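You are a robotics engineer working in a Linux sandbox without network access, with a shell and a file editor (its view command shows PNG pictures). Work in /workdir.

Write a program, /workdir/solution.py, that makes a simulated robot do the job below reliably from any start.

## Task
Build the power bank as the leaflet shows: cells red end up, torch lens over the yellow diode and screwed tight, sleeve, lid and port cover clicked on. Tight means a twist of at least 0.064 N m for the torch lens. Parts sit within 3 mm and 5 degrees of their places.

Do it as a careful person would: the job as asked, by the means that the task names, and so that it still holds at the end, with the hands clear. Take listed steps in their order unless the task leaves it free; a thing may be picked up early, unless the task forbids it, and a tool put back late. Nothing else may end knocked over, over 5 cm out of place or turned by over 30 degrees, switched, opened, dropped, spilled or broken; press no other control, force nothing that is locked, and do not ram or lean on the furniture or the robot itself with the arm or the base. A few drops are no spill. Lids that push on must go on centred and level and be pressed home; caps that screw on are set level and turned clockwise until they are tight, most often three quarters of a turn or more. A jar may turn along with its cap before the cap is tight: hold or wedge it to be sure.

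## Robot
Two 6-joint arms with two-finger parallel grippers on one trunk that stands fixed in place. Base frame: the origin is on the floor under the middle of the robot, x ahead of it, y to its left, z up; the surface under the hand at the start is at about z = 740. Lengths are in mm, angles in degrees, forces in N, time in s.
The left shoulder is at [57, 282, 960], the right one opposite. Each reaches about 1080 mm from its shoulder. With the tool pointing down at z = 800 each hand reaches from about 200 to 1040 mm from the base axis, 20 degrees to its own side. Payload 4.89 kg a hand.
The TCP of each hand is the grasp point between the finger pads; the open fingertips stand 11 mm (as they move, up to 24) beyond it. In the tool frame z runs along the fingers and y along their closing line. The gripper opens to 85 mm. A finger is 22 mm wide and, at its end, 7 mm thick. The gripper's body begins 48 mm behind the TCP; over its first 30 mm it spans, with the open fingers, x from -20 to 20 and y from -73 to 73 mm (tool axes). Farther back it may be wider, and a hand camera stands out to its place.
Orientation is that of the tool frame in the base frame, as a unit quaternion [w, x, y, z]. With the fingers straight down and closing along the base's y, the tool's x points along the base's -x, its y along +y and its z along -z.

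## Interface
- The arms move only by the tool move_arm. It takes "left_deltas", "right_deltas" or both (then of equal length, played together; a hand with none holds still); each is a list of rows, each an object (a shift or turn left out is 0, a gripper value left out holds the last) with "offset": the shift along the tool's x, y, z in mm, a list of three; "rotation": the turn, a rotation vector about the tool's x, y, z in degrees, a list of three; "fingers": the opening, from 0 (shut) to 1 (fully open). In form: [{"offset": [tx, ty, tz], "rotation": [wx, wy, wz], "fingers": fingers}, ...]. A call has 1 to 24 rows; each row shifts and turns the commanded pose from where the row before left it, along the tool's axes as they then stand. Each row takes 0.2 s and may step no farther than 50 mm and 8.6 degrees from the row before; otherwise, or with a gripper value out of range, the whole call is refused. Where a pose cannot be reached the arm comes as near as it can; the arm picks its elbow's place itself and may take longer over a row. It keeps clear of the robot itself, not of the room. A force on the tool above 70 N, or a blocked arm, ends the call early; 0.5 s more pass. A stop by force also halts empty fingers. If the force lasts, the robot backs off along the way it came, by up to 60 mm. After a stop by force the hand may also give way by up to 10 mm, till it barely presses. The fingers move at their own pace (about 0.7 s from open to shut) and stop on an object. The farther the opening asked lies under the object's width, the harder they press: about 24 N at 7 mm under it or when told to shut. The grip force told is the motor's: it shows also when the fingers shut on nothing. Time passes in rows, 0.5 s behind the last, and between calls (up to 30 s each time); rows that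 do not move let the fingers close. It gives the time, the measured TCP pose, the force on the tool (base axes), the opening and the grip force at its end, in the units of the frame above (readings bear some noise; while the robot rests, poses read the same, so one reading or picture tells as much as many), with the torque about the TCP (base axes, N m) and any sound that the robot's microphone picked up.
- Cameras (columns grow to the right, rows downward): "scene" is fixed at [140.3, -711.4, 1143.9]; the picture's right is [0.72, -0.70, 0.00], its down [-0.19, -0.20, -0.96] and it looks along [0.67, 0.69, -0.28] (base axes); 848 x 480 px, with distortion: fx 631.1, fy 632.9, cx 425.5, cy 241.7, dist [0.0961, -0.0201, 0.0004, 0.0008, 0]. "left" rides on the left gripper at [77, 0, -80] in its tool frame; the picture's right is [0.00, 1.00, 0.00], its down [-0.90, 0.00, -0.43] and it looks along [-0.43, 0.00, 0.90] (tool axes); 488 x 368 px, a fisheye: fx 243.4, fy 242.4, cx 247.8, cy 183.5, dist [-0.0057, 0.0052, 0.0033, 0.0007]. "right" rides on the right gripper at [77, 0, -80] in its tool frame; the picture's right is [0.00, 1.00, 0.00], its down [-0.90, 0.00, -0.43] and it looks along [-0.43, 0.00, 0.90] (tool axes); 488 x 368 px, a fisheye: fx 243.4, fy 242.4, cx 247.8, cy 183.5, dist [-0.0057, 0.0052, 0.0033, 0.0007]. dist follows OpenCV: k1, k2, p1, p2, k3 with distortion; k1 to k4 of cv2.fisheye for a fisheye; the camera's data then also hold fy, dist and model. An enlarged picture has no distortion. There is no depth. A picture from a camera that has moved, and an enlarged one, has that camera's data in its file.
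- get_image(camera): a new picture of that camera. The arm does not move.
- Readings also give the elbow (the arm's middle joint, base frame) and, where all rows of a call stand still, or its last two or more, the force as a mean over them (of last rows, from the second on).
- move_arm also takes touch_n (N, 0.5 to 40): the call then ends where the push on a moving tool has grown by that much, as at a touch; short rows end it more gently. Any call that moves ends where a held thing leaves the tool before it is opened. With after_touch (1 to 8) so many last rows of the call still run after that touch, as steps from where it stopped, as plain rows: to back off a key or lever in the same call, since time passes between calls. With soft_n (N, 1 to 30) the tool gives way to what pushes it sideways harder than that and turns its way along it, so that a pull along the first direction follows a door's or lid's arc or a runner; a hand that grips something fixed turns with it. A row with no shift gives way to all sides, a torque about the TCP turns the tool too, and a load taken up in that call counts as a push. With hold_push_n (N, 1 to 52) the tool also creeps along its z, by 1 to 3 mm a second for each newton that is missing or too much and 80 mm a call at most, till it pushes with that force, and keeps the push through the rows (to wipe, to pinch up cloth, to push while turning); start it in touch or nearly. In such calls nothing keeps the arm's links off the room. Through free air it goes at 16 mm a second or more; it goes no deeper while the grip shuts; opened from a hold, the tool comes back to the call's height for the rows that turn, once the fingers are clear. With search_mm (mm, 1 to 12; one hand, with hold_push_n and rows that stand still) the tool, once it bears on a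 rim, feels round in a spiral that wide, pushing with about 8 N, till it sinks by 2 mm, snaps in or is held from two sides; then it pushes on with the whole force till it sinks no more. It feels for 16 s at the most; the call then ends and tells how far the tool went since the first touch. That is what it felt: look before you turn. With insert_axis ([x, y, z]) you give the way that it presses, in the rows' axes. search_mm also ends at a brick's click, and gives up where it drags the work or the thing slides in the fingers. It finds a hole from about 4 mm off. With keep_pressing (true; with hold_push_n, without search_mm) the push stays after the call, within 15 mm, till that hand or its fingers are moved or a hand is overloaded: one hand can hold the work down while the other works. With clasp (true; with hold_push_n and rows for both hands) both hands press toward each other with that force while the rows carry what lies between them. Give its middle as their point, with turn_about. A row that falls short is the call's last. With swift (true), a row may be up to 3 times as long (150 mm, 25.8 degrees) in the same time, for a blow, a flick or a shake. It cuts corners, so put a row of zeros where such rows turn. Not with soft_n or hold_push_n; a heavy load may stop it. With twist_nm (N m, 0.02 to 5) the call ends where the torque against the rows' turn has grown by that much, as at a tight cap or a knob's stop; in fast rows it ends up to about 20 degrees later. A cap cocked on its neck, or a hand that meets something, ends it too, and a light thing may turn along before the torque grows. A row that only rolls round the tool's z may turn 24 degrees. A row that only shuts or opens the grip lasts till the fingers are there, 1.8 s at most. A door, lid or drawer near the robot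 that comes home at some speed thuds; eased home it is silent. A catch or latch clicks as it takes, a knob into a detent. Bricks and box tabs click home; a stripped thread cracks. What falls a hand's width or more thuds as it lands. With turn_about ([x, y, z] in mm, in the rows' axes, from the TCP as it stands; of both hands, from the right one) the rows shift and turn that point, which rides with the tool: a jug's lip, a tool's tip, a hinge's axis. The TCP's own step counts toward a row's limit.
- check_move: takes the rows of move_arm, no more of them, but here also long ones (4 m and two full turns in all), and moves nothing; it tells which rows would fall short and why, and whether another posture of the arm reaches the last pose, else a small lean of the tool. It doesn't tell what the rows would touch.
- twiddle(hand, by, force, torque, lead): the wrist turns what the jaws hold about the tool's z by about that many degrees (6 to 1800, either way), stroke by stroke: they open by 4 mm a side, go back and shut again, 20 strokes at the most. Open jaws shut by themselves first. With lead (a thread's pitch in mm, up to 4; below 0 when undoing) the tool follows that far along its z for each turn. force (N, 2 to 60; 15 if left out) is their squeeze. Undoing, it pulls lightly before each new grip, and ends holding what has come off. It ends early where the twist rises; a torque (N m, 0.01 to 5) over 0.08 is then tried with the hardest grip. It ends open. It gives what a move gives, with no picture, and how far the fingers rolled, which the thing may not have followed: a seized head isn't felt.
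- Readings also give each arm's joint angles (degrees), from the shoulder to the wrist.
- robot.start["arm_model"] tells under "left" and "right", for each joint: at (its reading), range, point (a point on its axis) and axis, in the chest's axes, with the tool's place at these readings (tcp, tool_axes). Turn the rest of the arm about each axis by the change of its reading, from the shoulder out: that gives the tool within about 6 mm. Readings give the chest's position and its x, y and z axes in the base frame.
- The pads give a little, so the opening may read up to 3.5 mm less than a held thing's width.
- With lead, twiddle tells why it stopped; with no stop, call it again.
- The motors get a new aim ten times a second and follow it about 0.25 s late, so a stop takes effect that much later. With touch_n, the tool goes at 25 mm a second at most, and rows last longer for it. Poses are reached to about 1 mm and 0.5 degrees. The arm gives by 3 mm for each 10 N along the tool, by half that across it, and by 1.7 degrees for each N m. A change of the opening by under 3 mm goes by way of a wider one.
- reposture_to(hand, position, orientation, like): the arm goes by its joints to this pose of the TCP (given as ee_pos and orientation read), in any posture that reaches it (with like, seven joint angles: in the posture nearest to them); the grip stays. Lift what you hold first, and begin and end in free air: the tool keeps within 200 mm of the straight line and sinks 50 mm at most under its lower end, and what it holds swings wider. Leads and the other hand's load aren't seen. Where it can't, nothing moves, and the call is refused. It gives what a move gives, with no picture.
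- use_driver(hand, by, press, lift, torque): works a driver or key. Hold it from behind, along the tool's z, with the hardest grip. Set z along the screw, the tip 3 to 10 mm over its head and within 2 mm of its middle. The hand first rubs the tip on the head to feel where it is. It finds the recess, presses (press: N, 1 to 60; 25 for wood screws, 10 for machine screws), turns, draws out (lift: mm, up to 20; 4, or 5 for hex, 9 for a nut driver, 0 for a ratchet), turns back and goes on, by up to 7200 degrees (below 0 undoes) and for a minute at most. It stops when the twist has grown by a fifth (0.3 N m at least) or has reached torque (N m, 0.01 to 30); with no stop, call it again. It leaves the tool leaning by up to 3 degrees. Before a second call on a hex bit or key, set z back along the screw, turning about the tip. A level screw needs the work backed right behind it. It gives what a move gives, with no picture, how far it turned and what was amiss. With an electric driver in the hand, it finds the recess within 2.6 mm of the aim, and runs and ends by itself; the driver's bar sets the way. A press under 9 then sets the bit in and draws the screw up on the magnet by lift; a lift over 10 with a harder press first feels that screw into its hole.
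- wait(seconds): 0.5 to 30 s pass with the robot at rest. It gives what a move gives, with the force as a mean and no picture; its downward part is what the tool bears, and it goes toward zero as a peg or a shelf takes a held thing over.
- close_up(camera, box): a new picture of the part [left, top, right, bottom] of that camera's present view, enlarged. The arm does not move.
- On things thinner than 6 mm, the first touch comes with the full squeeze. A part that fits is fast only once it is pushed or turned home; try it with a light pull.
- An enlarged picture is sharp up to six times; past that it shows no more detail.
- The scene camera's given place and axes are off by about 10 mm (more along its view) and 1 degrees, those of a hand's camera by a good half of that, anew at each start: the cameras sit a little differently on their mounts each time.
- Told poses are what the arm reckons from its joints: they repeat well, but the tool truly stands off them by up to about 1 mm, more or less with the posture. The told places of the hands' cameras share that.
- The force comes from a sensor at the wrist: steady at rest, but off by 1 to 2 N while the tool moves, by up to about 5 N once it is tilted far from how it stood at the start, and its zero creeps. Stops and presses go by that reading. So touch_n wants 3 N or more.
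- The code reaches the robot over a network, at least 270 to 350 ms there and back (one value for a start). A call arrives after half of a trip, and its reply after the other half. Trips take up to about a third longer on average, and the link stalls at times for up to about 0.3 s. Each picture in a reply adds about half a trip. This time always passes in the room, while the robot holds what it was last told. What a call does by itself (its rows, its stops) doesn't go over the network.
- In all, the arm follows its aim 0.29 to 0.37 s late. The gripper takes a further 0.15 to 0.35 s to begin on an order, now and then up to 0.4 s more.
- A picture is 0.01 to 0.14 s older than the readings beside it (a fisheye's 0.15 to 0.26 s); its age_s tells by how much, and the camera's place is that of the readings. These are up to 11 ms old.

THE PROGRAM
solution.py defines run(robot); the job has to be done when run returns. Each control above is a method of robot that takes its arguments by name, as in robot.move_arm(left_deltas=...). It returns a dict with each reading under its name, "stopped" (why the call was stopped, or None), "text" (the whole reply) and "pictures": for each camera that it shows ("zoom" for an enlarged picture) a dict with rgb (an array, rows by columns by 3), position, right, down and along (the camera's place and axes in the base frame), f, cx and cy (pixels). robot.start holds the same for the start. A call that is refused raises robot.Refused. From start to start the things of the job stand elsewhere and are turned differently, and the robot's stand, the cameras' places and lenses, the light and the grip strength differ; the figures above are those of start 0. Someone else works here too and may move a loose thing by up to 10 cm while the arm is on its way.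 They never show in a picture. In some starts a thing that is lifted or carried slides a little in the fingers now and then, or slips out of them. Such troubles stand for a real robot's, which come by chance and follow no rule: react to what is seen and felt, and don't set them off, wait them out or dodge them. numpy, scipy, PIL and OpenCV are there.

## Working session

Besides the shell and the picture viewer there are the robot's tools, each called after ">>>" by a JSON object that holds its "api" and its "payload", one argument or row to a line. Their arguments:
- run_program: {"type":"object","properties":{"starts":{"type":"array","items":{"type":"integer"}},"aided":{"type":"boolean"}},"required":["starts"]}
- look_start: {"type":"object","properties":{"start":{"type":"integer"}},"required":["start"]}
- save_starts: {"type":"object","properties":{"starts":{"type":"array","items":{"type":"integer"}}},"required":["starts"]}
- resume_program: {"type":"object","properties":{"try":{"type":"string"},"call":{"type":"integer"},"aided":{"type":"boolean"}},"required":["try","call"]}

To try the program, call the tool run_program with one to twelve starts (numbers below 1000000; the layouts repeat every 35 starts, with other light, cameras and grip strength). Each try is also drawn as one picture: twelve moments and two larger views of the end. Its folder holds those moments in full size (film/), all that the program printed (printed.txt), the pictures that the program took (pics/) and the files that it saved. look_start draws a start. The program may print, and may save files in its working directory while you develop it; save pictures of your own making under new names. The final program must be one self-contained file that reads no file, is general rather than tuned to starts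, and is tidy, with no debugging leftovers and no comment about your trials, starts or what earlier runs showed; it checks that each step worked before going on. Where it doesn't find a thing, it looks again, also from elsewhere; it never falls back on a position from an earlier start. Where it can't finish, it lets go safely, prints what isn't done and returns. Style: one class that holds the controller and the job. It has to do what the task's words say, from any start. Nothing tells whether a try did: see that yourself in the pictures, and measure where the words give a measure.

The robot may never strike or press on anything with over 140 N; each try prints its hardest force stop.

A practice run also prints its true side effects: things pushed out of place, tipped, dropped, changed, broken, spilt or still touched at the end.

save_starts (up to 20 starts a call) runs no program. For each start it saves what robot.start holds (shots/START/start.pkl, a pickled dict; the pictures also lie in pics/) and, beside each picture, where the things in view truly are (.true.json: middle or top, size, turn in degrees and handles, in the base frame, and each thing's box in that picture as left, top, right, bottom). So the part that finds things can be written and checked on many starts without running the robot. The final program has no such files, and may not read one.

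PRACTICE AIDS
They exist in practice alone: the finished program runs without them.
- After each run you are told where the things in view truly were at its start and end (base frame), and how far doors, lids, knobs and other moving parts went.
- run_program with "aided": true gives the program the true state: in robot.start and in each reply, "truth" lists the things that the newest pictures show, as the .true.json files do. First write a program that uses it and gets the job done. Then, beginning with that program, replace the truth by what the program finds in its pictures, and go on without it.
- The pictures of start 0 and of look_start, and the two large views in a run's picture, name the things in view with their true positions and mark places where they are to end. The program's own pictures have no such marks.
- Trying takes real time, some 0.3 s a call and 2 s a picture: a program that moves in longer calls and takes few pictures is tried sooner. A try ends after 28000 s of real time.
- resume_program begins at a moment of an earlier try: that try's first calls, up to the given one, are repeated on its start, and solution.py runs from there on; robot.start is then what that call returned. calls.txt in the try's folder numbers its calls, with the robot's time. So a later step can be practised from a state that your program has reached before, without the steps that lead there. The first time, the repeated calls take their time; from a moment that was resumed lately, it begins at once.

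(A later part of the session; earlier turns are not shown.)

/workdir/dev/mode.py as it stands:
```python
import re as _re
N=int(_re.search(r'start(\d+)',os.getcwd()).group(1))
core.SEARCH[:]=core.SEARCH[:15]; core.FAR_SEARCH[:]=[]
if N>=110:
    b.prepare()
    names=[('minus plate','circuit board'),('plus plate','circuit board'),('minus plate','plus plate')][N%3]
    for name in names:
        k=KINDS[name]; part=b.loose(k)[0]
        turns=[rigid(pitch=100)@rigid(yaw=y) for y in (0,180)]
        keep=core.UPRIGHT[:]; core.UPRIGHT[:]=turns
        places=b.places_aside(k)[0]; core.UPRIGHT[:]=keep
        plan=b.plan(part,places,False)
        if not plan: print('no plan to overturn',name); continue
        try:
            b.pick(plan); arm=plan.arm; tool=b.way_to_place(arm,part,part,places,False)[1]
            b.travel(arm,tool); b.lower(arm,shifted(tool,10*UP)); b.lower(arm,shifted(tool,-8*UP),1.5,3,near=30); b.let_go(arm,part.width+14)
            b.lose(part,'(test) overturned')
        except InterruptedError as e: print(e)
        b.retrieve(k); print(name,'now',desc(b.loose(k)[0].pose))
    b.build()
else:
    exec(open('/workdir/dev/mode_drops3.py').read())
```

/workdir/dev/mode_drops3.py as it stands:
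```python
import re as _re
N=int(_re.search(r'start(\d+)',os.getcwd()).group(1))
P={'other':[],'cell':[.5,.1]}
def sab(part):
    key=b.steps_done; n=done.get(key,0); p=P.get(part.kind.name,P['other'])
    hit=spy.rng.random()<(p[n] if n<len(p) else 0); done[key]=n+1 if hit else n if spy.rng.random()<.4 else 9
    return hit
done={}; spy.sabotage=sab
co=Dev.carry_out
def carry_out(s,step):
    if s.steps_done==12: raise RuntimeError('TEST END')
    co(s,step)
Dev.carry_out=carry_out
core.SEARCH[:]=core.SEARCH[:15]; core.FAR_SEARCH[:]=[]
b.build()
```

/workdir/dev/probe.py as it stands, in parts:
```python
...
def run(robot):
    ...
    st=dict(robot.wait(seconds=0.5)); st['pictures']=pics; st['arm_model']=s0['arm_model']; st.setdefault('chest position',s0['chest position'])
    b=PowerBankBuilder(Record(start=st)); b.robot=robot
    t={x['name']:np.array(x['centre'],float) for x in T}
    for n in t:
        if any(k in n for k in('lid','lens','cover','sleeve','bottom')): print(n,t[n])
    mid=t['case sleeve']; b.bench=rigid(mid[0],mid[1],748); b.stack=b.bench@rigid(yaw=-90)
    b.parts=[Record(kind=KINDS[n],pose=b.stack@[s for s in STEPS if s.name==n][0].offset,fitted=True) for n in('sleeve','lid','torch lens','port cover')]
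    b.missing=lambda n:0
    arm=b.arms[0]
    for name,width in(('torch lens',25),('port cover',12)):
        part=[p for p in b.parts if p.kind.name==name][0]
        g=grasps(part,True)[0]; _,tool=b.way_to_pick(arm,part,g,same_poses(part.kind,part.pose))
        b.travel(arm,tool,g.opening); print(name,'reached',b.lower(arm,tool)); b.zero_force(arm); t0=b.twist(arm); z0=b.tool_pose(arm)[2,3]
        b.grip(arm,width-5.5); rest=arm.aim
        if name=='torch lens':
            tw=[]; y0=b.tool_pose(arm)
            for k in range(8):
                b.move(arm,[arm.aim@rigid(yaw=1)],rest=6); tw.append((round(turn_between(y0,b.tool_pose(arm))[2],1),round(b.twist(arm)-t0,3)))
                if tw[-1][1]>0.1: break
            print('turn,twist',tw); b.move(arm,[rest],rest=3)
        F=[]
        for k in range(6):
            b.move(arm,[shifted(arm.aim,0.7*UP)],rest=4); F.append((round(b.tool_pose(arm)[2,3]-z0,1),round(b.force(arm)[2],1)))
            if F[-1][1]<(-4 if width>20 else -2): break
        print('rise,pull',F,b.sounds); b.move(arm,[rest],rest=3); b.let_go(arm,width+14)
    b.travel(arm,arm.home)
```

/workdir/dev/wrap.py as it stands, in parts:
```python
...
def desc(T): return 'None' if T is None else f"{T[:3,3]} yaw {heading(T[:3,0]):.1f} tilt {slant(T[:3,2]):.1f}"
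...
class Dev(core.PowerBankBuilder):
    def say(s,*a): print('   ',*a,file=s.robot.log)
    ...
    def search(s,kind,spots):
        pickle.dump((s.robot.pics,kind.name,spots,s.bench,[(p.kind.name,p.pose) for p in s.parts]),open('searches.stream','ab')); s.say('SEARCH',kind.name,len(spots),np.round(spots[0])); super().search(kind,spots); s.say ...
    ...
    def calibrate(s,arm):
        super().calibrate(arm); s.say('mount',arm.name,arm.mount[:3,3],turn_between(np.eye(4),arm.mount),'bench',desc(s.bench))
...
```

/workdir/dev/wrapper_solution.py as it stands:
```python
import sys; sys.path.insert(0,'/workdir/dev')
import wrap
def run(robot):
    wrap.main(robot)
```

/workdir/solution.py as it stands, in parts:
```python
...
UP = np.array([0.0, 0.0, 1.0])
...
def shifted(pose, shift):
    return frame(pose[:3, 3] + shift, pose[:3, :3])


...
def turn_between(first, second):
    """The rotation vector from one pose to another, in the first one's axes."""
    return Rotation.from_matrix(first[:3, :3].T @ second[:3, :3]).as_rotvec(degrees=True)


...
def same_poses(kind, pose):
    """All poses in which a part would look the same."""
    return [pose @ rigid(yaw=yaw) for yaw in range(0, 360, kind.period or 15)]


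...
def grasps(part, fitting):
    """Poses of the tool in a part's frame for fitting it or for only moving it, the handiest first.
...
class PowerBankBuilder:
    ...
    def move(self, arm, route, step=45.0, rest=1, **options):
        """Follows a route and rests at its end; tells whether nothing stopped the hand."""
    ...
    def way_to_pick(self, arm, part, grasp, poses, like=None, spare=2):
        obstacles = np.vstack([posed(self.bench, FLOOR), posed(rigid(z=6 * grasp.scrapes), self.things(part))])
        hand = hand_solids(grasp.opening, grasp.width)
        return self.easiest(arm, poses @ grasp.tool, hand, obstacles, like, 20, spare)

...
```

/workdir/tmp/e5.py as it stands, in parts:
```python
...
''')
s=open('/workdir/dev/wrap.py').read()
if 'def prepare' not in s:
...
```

>>> {"api": "resume_program", "payload": {
  "try": "062_start238",
  "call": 381,
  "aided": true
}}

```text
start 238: the program crashed; ended at 1068 s after 4 calls; force stops 0; side effects: none; picture: runs/064_start238/film.png
truly, at the start (base frame, mm): minus plate middle [760.0, -100.0, 757.0], turned -90.0 degrees; deep cell holder middle [657.0, -76.0, 759.0], turned 45.0 degrees; battery cell middle [745.0, 355.0, 780.0], turned -90.0 degrees; battery cell middle [745.0, 313.0, 780.0], turned -43.0 degrees; battery cell middle [745.0, 271.0, 780.0], turned 4.0 degrees; battery cell middle [745.0, 229.0, 780.0], turned 51.0 degrees; battery cell middle [745.0, 187.0, 780.0], turned 98.0 degrees; battery cell middle [805.0, 355.0, 780.0], turned 145.0 degrees; battery cell middle [805.0, 313.0, 780.0], turned -168.0 degrees; battery cell middle [805.0, 271.0, 780.0], turned -121.0 degrees; battery cell middle [805.0, 229.0, 780.0], turned -74.0 degrees;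 battery cell middle [805.0, 187.0, 780.0], turned -27.0 degrees; shallow cell holder middle [637.0, 154.0, 750.0], turned 78.0 degrees; plus plate middle [842.0, -240.0, 757.0], turned -90.0 degrees; circuit board middle [925.0, -100.0, 760.0], turned -90.0 degrees; case sleeve middle [915.0, 340.0, 785.0], turned -90.0 degrees
truly, at the end (base frame, mm): case sleeve middle [865.0, 55.0, 795.0], turned -90.0 degrees; top lid middle [865.0, 55.0, 836.0], turned -90.0 degrees; port cover middle [865.0, 81.0, 846.0], turned 90.0 degrees; blue t-shirt middle [712.0, -471.0, 796.0], its own corners (two of the hem, then the upper outer ends) [[650.0, -532.0, 745.0], [698.0, -524.0, 745.0], [831.0, -474.0, 745.0], [714.0, -566.0, 745.0]], the middle of its top edge [779.0, -465.0, 815.0], 11% lying open; wash tub middle [721.0, -471.0, 762.0], turned 91.0 degrees
case sleeve [865.  55. 795.]
top lid [865.  55. 836.]
port cover [865.  81. 846.]
Traceback (most recent call last):
  File "solution.py", line 22, in run
    b.travel(arm,tool,g.opening); print(name,'reached',b.lower(arm,tool)); b.zero_force(arm); t0=b.twist(arm); z0=b.tool_pose(arm)[2,3]
    ~~~~~~~~^^^^^^^^^^^^^^^^^^^^
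  File "/workdir/dev/core.py", line 926, in travel
    first, *middle, last = between(arm, way_up[-1], self.aloft(arm, pose, moving), step - 5)
                                                    ~~~~~~~~~~^^^^^^^^^^^^^^^^^^^
  File "/workdir/dev/core.py", line 911, in aloft
    pose = shifted(pose, UP * max(0, self.bench[2, 3] + height - lowest(posed(pose, moving))))
                                                                        ~~~~~^^^^^^^^^^^^^^
  File "/workdir/dev/core.py", line 92, in posed
    directions = rows[:, 3:12].reshape(-1, 3) @ pose[:3, :3].T
                                                ~~~~^^^^^^^^
TypeError: 'NoneType' object is not subscriptable
```

```bash
cd /workdir; cp tmp/solution_062.py solution.py
```

```text
(no output)
```

```bash
cd /workdir; python - <<'EOF'
s=open('/workdir/dev/probe.py').read()
s=s.replace("    arm=b.arms[0]\n","")
s=s.replace("(('torch lens',25),('port cover',12))","(('torch lens',25),)")
s=s.replace("g=grasps(part,True)[0]; _,tool=b.way_to_pick(arm,part,g,same_poses(part.kind,part.pose))","g=grasps(part,True)[0]; arm,tool=[(a,t) for a in b.arms for t in [b.way_to_pick(a,part,g,same_poses(part.kind,part.pose))[1]] if t is not None][0]")
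a=s.index("        if name=='torch lens':"); e=s.index("        F=[]")
tw=s[a:e]; s=s[:a]+s[e:]
s=s.replace("range(6):\n            b.move(arm,[shifted(arm.aim,0.7*UP)]","range(8):\n            b.move(arm,[shifted(arm.aim,1.0*UP)]").replace("(-4 if width>20 else -2)","-7")
s=s.replace("print('rise,pull',F,b.sounds);","print('rise,pull',np.array(F).tolist(),b.sounds); r=robot.get_image(camera='scene'); r2=robot.get_image(camera=arm.name); print({x['name']:x['centre'] for q in(r,r2) for x in (q['truth'] if isinstance(q['truth'],list) else q['truth']['things']) if any(k in x['name'] for k in('lid','lens','cover','sleeve','bottom','holder'))}); b.move(arm,[rest],rest=3); print(b.sounds)\n"+tw.replace("print('turn,twist',tw)","print('turn,twist',np.array(tw).tolist(),b.sounds)")+"        pass;")
open('/workdir/dev/probe.py','w').write(s); print(s[s.index('    for name,width'):])
EOF
python -m py_compile dev/probe.py && cp dev/probe.py solution.py
```

```text
    for name,width in(('torch lens',25),):
        part=[p for p in b.parts if p.kind.name==name][0]
        g=grasps(part,True)[0]; arm,tool=[(a,t) for a in b.arms for t in [b.way_to_pick(a,part,g,same_poses(part.kind,part.pose))[1]] if t is not None][0]
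        b.travel(arm,tool,g.opening); print(name,'reached',b.lower(arm,tool)); b.zero_force(arm); t0=b.twist(arm); z0=b.tool_pose(arm)[2,3]
        b.grip(arm,width-5.5); rest=arm.aim
        F=[]
        for k in range(8):
            b.move(arm,[shifted(arm.aim,1.0*UP)],rest=4); F.append((round(b.tool_pose(arm)[2,3]-z0,1),round(b.force(arm)[2],1)))
            if F[-1][1]<-7: break
        print('rise,pull',np.array(F).tolist(),b.sounds); r=robot.get_image(camera='scene'); r2=robot.get_image(camera=arm.name); print({x['name']:x['centre'] for q in(r,r2) for x in (q['truth'] if isinstance(q['truth'],list) else q['truth']['things']) if any(k in x['name'] for k in('lid','lens','cover','sleeve','bottom','holder'))}); b.move(arm,[rest],rest=3); print(b.sounds)
        if name=='torch lens':
            tw=[]; y0=b.tool_pose(arm)
            for k in range(8):
                b.move(arm,[arm.aim@rigid(yaw=1)],rest=6); tw.append((round(turn_between(y0,b.tool_pose(arm))[2],1),round(b.twist(arm)-t0,3)))
                if tw[-1][1]>0.1: break
            print('turn,twist',np.array(tw).tolist(),b.sounds); b.move(arm,[rest],rest=3)
        pass; b.move(arm,[rest],rest=3); b.let_go(arm,width+14)
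    b.travel(arm,arm.home)
```

>>> {"api": "resume_program", "payload": {
  "try": "062_start238",
  "call": 381,
  "aided": true
}}

```text
start 238: the program ran to its end; ended at 1111 s after 24 calls; force stops 0; side effects: none; picture: runs/065_start238/film.png
truly, at the start (base frame, mm): minus plate middle [760.0, -100.0, 757.0], turned -90.0 degrees; deep cell holder middle [657.0, -76.0, 759.0], turned 45.0 degrees; battery cell middle [745.0, 355.0, 780.0], turned -90.0 degrees; battery cell middle [745.0, 313.0, 780.0], turned -43.0 degrees; battery cell middle [745.0, 271.0, 780.0], turned 4.0 degrees; battery cell middle [745.0, 229.0, 780.0], turned 51.0 degrees; battery cell middle [745.0, 187.0, 780.0], turned 98.0 degrees; battery cell middle [805.0, 355.0, 780.0], turned 145.0 degrees; battery cell middle [805.0, 313.0, 780.0], turned -168.0 degrees; battery cell middle [805.0, 271.0, 780.0], turned -121.0 degrees; battery cell middle [805.0, 229.0, 780.0], turned -74.0 degrees; battery cell middle [805.0, 187.0, 780.0], turned -27.0 degrees; shallow cell holder middle [637.0, 154.0, 750.0], turned 78.0 degrees; plus plate middle [842.0, -240.0, 757.0], turned -90.0 degrees; circuit board middle [925.0, -100.0, 760.0], turned -90.0 degrees; case sleeve middle [915.0, 340.0, 785.0], turned -90.0 degrees
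truly, at the end (base frame, mm): plus plate middle [866.0, 54.0, 822.0], turned -90.0 degrees; case sleeve middle [866.0, 55.0, 795.0], turned -90.0 degrees; top lid middle [866.0, 55.0, 837.0], turned -89.0 degrees; torch lens middle [866.0, 17.0, 848.0], turned -150.0 degrees; port cover middle [865.0, 81.0, 847.0], turned 91.0 degrees; blue t-shirt middle [712.0, -471.0, 796.0], its own corners (two of the hem, then the upper outer ends) [[650.0, -532.0, 745.0], [698.0, -524.0, 745.0], [831.0, -474.0, 745.0], [714.0, -566.0, 745.0]], the middle of its top edge [779.0, -465.0, 815.0], 11% lying open; wash tub middle [721.0, -471.0, 762.0], turned 91.0 degrees
case sleeve [865.  55. 795.]
top lid [865.  55. 836.]
port cover [865.  81. 846.]
torch lens reached True
rise,pull [[0.1, 0.2], [0.2, -2.6], [0.5, -5.4], [1.3, -6.4], [4.3, -0.2], [4.9, -0.5], [5.9, -0.3], [7.6, -0.6]] ['pop']
{'case sleeve': [866.0, 55.0, 795.0], 'top lid': [866.0, 55.0, 843.0], 'torch lens': [866.0, 17.0, 855.0], 'port cover': [866.0, 81.0, 852.0], 'bottom shell': [866.0, 55.0, 753.0]}
['pop']
turn,twist [[0.6, 0.11]] ['pop']
```

```bash
cd /workdir; cat dev/wrap.py; awk '$1>=235 && $1<=305' runs/062_start243/calls.txt | awk '{printf "%s:%s:%s ", $1, $2, substr($4,1,1)}'
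```

```text
"""dev wrapper: logs calls, views, fits and states"""
import sys,pickle,time,traceback,os,importlib,copy
sys.path.insert(0,'/workdir/dev')
import numpy as np, cv2
import core
from core import *
np.set_printoptions(suppress=True,linewidth=200,precision=2)
def desc(T): return 'None' if T is None else f"{T[:3,3]} yaw {heading(T[:3,0]):.1f} tilt {slant(T[:3,2]):.1f}"
NAMES={'cell':'battery cell','deep holder':'deep cell','shallow holder':'shallow cell','sleeve':'case sleeve','lid':'top lid','jig':'bottom s'}
class Spy:
    def __init__(s,robot,n=0):
        s.r=robot; s.start=robot.start; s.Refused=robot.Refused; s.n=n; s.pics=0; s.log=open('log.txt','w',buffering=1); s.owner=None; s.t0=time.time(); s.truth=None; s.sabotage=lambda part:False; s.rng=np.random.default_rng()
    def __getattr__(s,name):
        f=getattr(s.r,name)
        def g(**kw):
            who='>'.join([fr.name for fr in traceback.extract_stack()[:-1] if fr.filename.endswith('core.py') and fr.name not in('call','run','build','carry_out','attempt','move','<listcomp>')][-3:])
            arm=name=='move_arm' and [a for a in s.owner.arms if a.name+'_deltas' in kw][0]
            if arm and arm.load and (who.endswith('travel') and s.rng.random()<.8 or who.endswith('insert>zero_force')) and s.sabotage(arm.load):
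                rows=kw[arm.name+'_deltas']; k=int(s.rng.integers(min(1,len(rows)-1),len(rows)))
                rows=[dict(x) for x in rows[:k+3]]; rows[k]['fingers']=min(1,(arm.load.width+8)/85)
                f(**{arm.name+'_deltas':rows}); s.n+=1; print('    DROPPED',arm.load.kind.name,'row',k,file=s.log); print('(test drop',arm.load.kind.name,k,')')
                r=dict(f(**{arm.name+'_deltas':[{'fingers':0}]})); r['stopped']='test drop'; s.n+=1
            else:
                r=f(**kw); s.n+=1
            if name=='close_up':
                z=dict(r['pictures']['zoom']); h=kw['camera']; z['jpg']=cv2.imencode('.png',z.pop('rgb'))[1]; z.update(hand=h,who=who,call=s.n,truth=r.get('truth')); s.truth=r.get('truth')
                b=s.owner; arm=[a for a in b.arms if a.name==h][0]; z.update(tool=b.tool_pose(arm),w=b.opening(arm),mount=arm.mount.copy())
                pickle.dump(z,open('shots.stream','ab')); print(f'{s.n} pic#{s.pics} {h} {who}',file=s.log); s.pics+=1
            else:
                h=kw.get('hand') or ('left' if 'left_deltas' in kw else 'right')
                ex={k:v for k,v in r.items() if not k.startswith(('left_','right_','chest','stopped in')) and 'joints allow' not in k and k not in ('time','stopped','text','pictures','truth')}
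                st=r['stopped'] or ''; st='TOUCH' if 'as was asked' in st and 'hand on' not in st else st
                print(f"{s.n} t{r['time']:.0f}/{time.time()-s.t0:.0f} {h[0]} {who} n{len(kw.get(h+'_deltas',[]))} at {r[h+'_ee_pos']} F {r[h+'_wrist_force']} Tz {r[h+'_ft_torque'][2]} w {r[h+'_grip_width']}",st,ex or '',file=s.log)
            return r
        return g
class Dev(core.PowerBankBuilder):
    def say(s,*a): print('   ',*a,file=s.robot.log)
    def look(s,*a):
        v=super().look(*a); v.n=s.robot.pics-1; v.truth=s.robot.truth; return v
    def true_of(s,view,kind,pose):
        T=getattr(view,'truth',None) or []; T=T if isinstance(T,list) else T.get('things',[])
        c=carried(pose,kind.height/2*UP); T=[t for t in T if NAMES.get(kind.name,kind.name) in t['name']]
        if not T: return ''
        t=min(T,key=lambda t:norm(c-t['centre'])); return f"| mid {c.round(1)} true {t['centre']} {t['yaw']} {t['tilt']}"
    def measure(s,view,kind,guess,spread,others,*a,**k):
        r=super().measure(view,kind,guess,spread,others,*a,**k)
        pickle.dump(('measure',view.n,kind.name,guess,spread,others,a,r),open('fits.stream','ab'))
        s.say('measure',kind.name,desc(r),'' if r is None else f"d {(inv(guess)@r)[:3,3]} {turn_between(guess,r)} sc {LAST.get(id(r),0):.2f}",s.true_of(view,kind,guess if r is None else r)); return r
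    def detect(s,view,kind,guess,radius,others,*a):
        r=super().detect(view,kind,guess,radius,others,*a)
        pickle.dump(('detect',view.n,kind.name,guess,radius,others,a,[f.pose for f in r]),open('fits.stream','ab'))
        if radius<100: s.say('detect',kind.name,[f'{desc(f.pose)} sc {f.score:.2f}' for f in r[:1]],s.true_of(view,kind,r[0].pose if r else guess))
        return r
    def inspect(s,arm,part):
        before=part.pose; t=time.process_time(); others=s.things(part); r=super().inspect(arm,part); f=LASTFIT[0]
        pickle.dump((s.robot.pics-5,part.kind.name,before,s.bench,[(p.kind.name,p.pose) for p in s.parts if p is not part],part.pose if r else None),open('inspects.stream','ab'))
        s.say('INSPECT',part.kind.name,'pics',s.robot.pics-5,'from',middle_of(part.kind,before),'->',r,f and f"{desc(f.pose)} sc {f.score:.2f} vis {f.visible:.2f} {f.model.tilts}",r and desc(part.pose),s.true_of(Record(truth=s.robot.truth),part.kind,part.pose),f'{time.process_time()-t:.0f}s'); return r
    def examine(s,views,part):
        LASTFIT[0]=super().examine(views,part); return LASTFIT[0]
    def likeliest(s,part,fits,count,play):
        r=super().likeliest(part,fits,count,play)
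        if count==3: s.say('candidates',[f"{middle_of(part.kind,f.pose).round()} tilt {slant(f.pose[:3,2]):.0f} sc {f.score:.2f}" for f in r])
        return r
    def glance(s,arm,part):
        before=part.pose; r=super().glance(arm,part)
        if part.model or not r: s.say('glance',r,'moved',middle_of(part.kind,part.pose)-middle_of(part.kind,before),turn_between(before,part.pose),'sc',round(LAST['score'],2),s.true_of(Record(truth=s.robot.truth),part.kind,part.pose))
        return r
    def search(s,kind,spots):
        pickle.dump((s.robot.pics,kind.name,spots,s.bench,[(p.kind.name,p.pose) for p in s.parts]),open('searches.stream','ab')); s.say('SEARCH',kind.name,len(spots),np.round(spots[0])); super().search(kind,spots); s.say('SEARCH END missing',s.missing(kind.name))
    def add_sightings(s,views):
        n=len(s.parts); super().add_sightings(views)
        for p in s.parts[n:]: s.say('found',p.kind.name,desc(p.pose))
    def plan(s,part,*a):
        t=time.process_time(); p=super().plan(part,*a)
        s.say('plan','fit' if a[1] else f'aside{slant(a[0][0][:3,2]):.0f}',part.kind.name,desc(part.pose),f'{time.process_time()-t:.1f}s',p and f"{p.arm.name} cost {p.cost:.1f} grasp {p.grasp.tool[:3,3]} tilt {slant(-p.grasp.tool[:3,2]):.0f} open {p.grasp.opening} rolls {posture(p.arm,p.pick).roll:.0f} {posture(p.arm,p.place).roll:.0f}"); return p
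    def lower(s,arm,pose,*a,**k):
        r=super().lower(arm,pose,*a,**k); t=s.tool_pose(arm); s.say('lowered',r,'off',t[:3,3]-pose[:3,3],turn_between(pose,t),f'slack {posture(arm,pose).slack:.0f}'); return r
    def calibrate(s,arm):
        super().calibrate(arm); s.say('mount',arm.name,arm.mount[:3,3],turn_between(np.eye(4),arm.mount),'bench',desc(s.bench))
    def prepare(s):
        if s.stack is None: super().prepare()
    def save(s):
        os.makedirs('states',exist_ok=True); pickle.dump({k:v for k,v in vars(s).items() if k not in('robot',)},open(f'states/{s.robot.n}.pkl','wb'))
    def carry_out(s,step):
        s.save(); s.say(f'===== STEP {s.steps_done} {step.name} at call {s.robot.n} real {time.time()-s.robot.t0:.0f}'); super().carry_out(step)
    def attempt(s,step):
        s.save(); s.say('attempt at call',s.robot.n)
        try: return super().attempt(step)
        except (InterruptedError,RuntimeError) as e: s.say('TROUBLE',e); raise
LAST={}
_fit=core.fit_model
def fit_logged(*a,**k):
    r=_fit(*a,**k); LAST[id(r.pose)]=LAST['score']=r.score; return r
core.fit_model=fit_logged
LASTFIT=[None]
def make(robot,state=None):
    if state is None:
        spy=Spy(robot); b=Dev(spy)
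    else:
        spy=Spy(robot,int(os.path.basename(state)[:-4])); b=Dev.__new__(Dev); vars(b).update(pickle.load(open(state,'rb'))); b.robot=spy
        for p in b.parts: 
            p.kind=KINDS[p.kind.name]
    spy.owner=b; return b,spy
def main(robot):
    state=None
    if 'right' not in (robot.start.get('pictures') or {}): state=open('/workdir/dev/resume.txt').read().strip()
    b,spy=make(robot,state)
    try:
        mode=open('/workdir/dev/mode.py').read(); env=dict(globals(),b=b,spy=spy); exec(mode,env)
    except Exception: traceback.print_exc(file=sys.stdout); traceback.print_exc(file=spy.log)
    print('calls',spy.n,'pics',spy.pics,'real s',round(time.time()-spy.t0),'cpu',round(time.process_time()))
235:581.4:m 236:581.8:c 237:584.9:m 238:587.1:m 239:592.9:m 240:594.2:m 241:596.2:m 242:599.0:m 243:601.1:m 244:605.3:m 245:610.4:m 246:610.8:c 247:613.9:m 248:616.2:m 249:622.0:m 250:623.6:m 251:623.9:c 252:626.0:m 253:631.8:m 254:633.7:m 255:635.4:m 256:637.1:m 257:639.0:m 258:640.9:m 259:642.7:m 260:645.2:m 261:647.4:m 262:647.7:c 263:650.9:m 264:653.2:m 265:654.9:m 266:656.6:m 267:658.3:m 268:660.0:m 269:661.7:m 270:663.4:m 271:665.1:m 272:666.9:m 273:669.8:m 274:671.7:m 275:673.4:m 276:675.5:m 277:680.3:m 278:686.2:m 279:686.5:c 280:690.0:m 281:690.4:c 282:695.1:m 283:697.5:m 284:702.3:m 285:702.6:c 286:704.7:m 287:707.1:m 288:708.8:m 289:710.5:m 290:712.2:m 291:713.9:m 292:715.5:m 293:717.3:m 294:719.0:m 295:720.7:m 296:722.4:m 297:724.1:m 298:725.8:m 299:728.9:m 300:730.8:m 301:732.5:m 302:734.6:m 303:737.2:m 304:737.5:c 305:742.8:m 
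```

```bash
cd /workdir; python - <<'EOF'
s=open('/workdir/dev/wrap.py').read()
s=s.replace("""    def calibrate(s,arm):
        super().calibrate(arm); s.say('mount',arm.name,arm.mount[:3,3],turn_between(np.eye(4),arm.mount),'bench',desc(s.bench))""","""    def calibrate(s,arm,d):
        r=super().calibrate(arm,d); s.say('mount',r,arm.name,arm.mount[:3,3],turn_between(np.eye(4),arm.mount),'bench',desc(s.bench)); return r""")
s=s.replace("""Tz {r[h+'_ft_torque'][2]} w""","""T {r[h+'_ft_torque']} w""")
open('/workdir/dev/wrap.py','w').write(s)
EOF
echo 'b.build()' > dev/mode.py; cp dev/wrapper_solution.py solution.py
cat > dev/clicks.py <<'EOF'
import sys,glob,re
for f in sorted(sum([glob.glob(f'/workdir/runs/{p}*/log.txt') for p in sys.argv[1:]],[])):
    step='';out=[];cur=''
    for l in open(f):
        m=re.search(r'===== STEP \d+ (.*?) at',l)
        if m: step=m.group(1); 
        if step not in('sleeve','lid','torch lens','port cover'): continue
        if m: out.append('\n     '+step.upper()+':'); continue
        if 'TROUBLE' in l: out.append('!'+l.strip()[8:40]); continue
        h=re.search(r"'heard': (.*?)[}]",l); F=re.search(r' F \[(.*?)\]',l)
        if not F: continue
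        fz=float(F.group(1).replace(',',' ').split()[2]); who=l.split()[3]
        snd=''.join(x[0].upper() for x in re.findall('snap|pop',h.group(1))) if h else ''
        if who.endswith('click_home') : out.append(f'{fz:.0f}{snd}')
        elif 'click_home>ease' in who: out.append(f'e{fz:.1f}{snd}')
        elif 'zero_force' in who: out.append(f'z{fz:.1f}{snd}')
        elif snd: out.append(f'[{who.split(">")[-1]} {snd}]')
    print(f.split('/')[-2],' '.join(out))
EOF
python dev/clicks.py 057 058 | grep -E "start|SLEEVE|LID|\[" | cut -c1-200 | head -90; grep -h -o "'heard': .*" runs/05[5-8]*/log.txt | sed 's/[0-9.]\+/N/g' | cut -c1-150| sort | uniq -c | sort -rn | head -20
```

```text
057_start62 
057_start63 
     SLEEVE: z0.6 3 6S e1.4 e-5.9 -0 
     LID: !the lid left the fingers z0.3 -0 1 4 6 9 11 12 16 16S e1.5 e-6.4 -1 
057_start64 
057_start65 
     SLEEVE: !the sleeve left the fingers z-0.7 [lower S] 1 2 e-1.0 e-7.2 -2 
     LID: !the lid left the fingers z-0.8 2 6 7 11 12 14 16S e0.2 e-7.1 2 
057_start66 
057_start67 
     SLEEVE: !the sleeve left the fingers z-1.7 [lower S] -2 2 e-3.8 e-8.7 -4 
     LID: !the lid left the fingers 2 4 7 9 10 13S e-1.3 e-7.9 -1 
     PORT COVER: !the port cover left the fingers z-1.2 [lower S]
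057_start68 
057_start69 
057_start70 
057_start71 
057_start72 
057_start73 
058_start100 
058_start101 
058_start102 
058_start103 
058_start104 
058_start105 
058_start106 
058_start107 
058_start108 
058_start110 
     SLEEVE: z-0.6 [lower S] 3 e-2.4 e-6.4 -3 
     LID: z-0.2 3 6 8 11 12 13 15S e0.0 e-7.4 -1 
     PORT COVER: z0.1 [lower S] 3
058_start111 
     SLEEVE: !the sleeve was not where it had  !the sleeve left the fingers z0.3 [lower S] 1 4 e-1.7 e-6.0 -3 
     LID: z0.1 3 6 8 11 12 14 16S e0.9 e-6.9 -1 
     PORT COVER: z0.4 [lower S] 4
058_start112 
     SLEEVE: z-0.7 [lower S] -1 2 e-3.7 e-7.1 -4 
     LID: z-1.3 2 6 7 10 12 14S e0.0 e-7.8 -1 
     PORT COVER: z-0.4 [lower S] 5
     16 'heard': 'snap'}
      3 'heard': 'thud'}
      1 'heard': 'thud, thud'}
```

>>> {"api": "run_program", "payload": {
  "starts": [243]
}}

```text
start 243: the program ran to its end; ended at 912 s after 333 calls; force stops 0; side effects: none; picture: runs/066_start243/film.png
truly, at the start (base frame, mm): minus plate middle [760.0, -250.0, 757.0], turned -90.0 degrees; deep cell holder middle [665.0, -141.0, 755.0], turned 73.0 degrees; battery cell middle [745.0, 205.0, 780.0], turned -90.0 degrees; battery cell middle [745.0, 163.0, 780.0], turned -43.0 degrees; battery cell middle [745.0, 121.0, 780.0], turned 4.0 degrees; battery cell middle [745.0, 79.0, 780.0], turned 51.0 degrees; battery cell middle [745.0, 37.0, 780.0], turned 98.0 degrees; battery cell middle [805.0, 205.0, 780.0], turned 145.0 degrees; battery cell middle [805.0, 163.0, 780.0], turned -168.0 degrees; battery cell middle [805.0, 121.0, 780.0], turned -121.0 degrees; battery cell middle [805.0, 79.0, 780.0], turned -74.0 degrees; battery cell middle [805.0, 37.0, 780.0], turned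 -27.0 degrees; shallow cell holder middle [616.0, -345.0, 750.0], turned 81.0 degrees; plus plate middle [842.0, -390.0, 757.0], turned -90.0 degrees; circuit board middle [925.0, -250.0, 760.0], turned -90.0 degrees; case sleeve middle [915.0, 190.0, 785.0], turned -90.0 degrees
truly, at the end (base frame, mm): minus plate middle [866.0, -95.0, 753.0], turned -90.0 degrees; deep cell holder middle [865.0, -95.0, 769.0], turned 89.0 degrees; battery cell middle [853.0, -138.0, 786.0], turned -111.0 degrees; battery cell middle [854.0, -96.0, 786.0], turned -71.0 degrees; battery cell middle [854.0, -52.0, 786.0], turned -21.0 degrees; battery cell middle [875.0, -117.0, 786.0], turned 31.0 degrees; battery cell middle [875.0, -74.0, 786.0], turned 74.0 degrees; battery cell middle [854.0, -117.0, 786.0], turned 134.0 degrees; battery cell middle [854.0, -74.0, 786.0], turned 159.0 degrees; battery cell middle [875.0, -96.0, 786.0], turned -115.0 degrees; battery cell middle [876.0, -53.0, 786.0], turned -49.0 degrees; shallow cell holder middle [865.0, -96.0, 819.0], turned 89.0 degrees; plus plate middle [864.0, -96.0, 822.0], turned -91.0 degrees; circuit board middle [865.0, -96.0, 826.0], turned -91.0 degrees; case sleeve middle [865.0, -95.0, 795.0], turned -91.0 degrees; top lid middle [865.0, -95.0, 836.0], turned -91.0 degrees
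The power bank is built.
calls 333 pics 86 real s 1181 cpu 60
```

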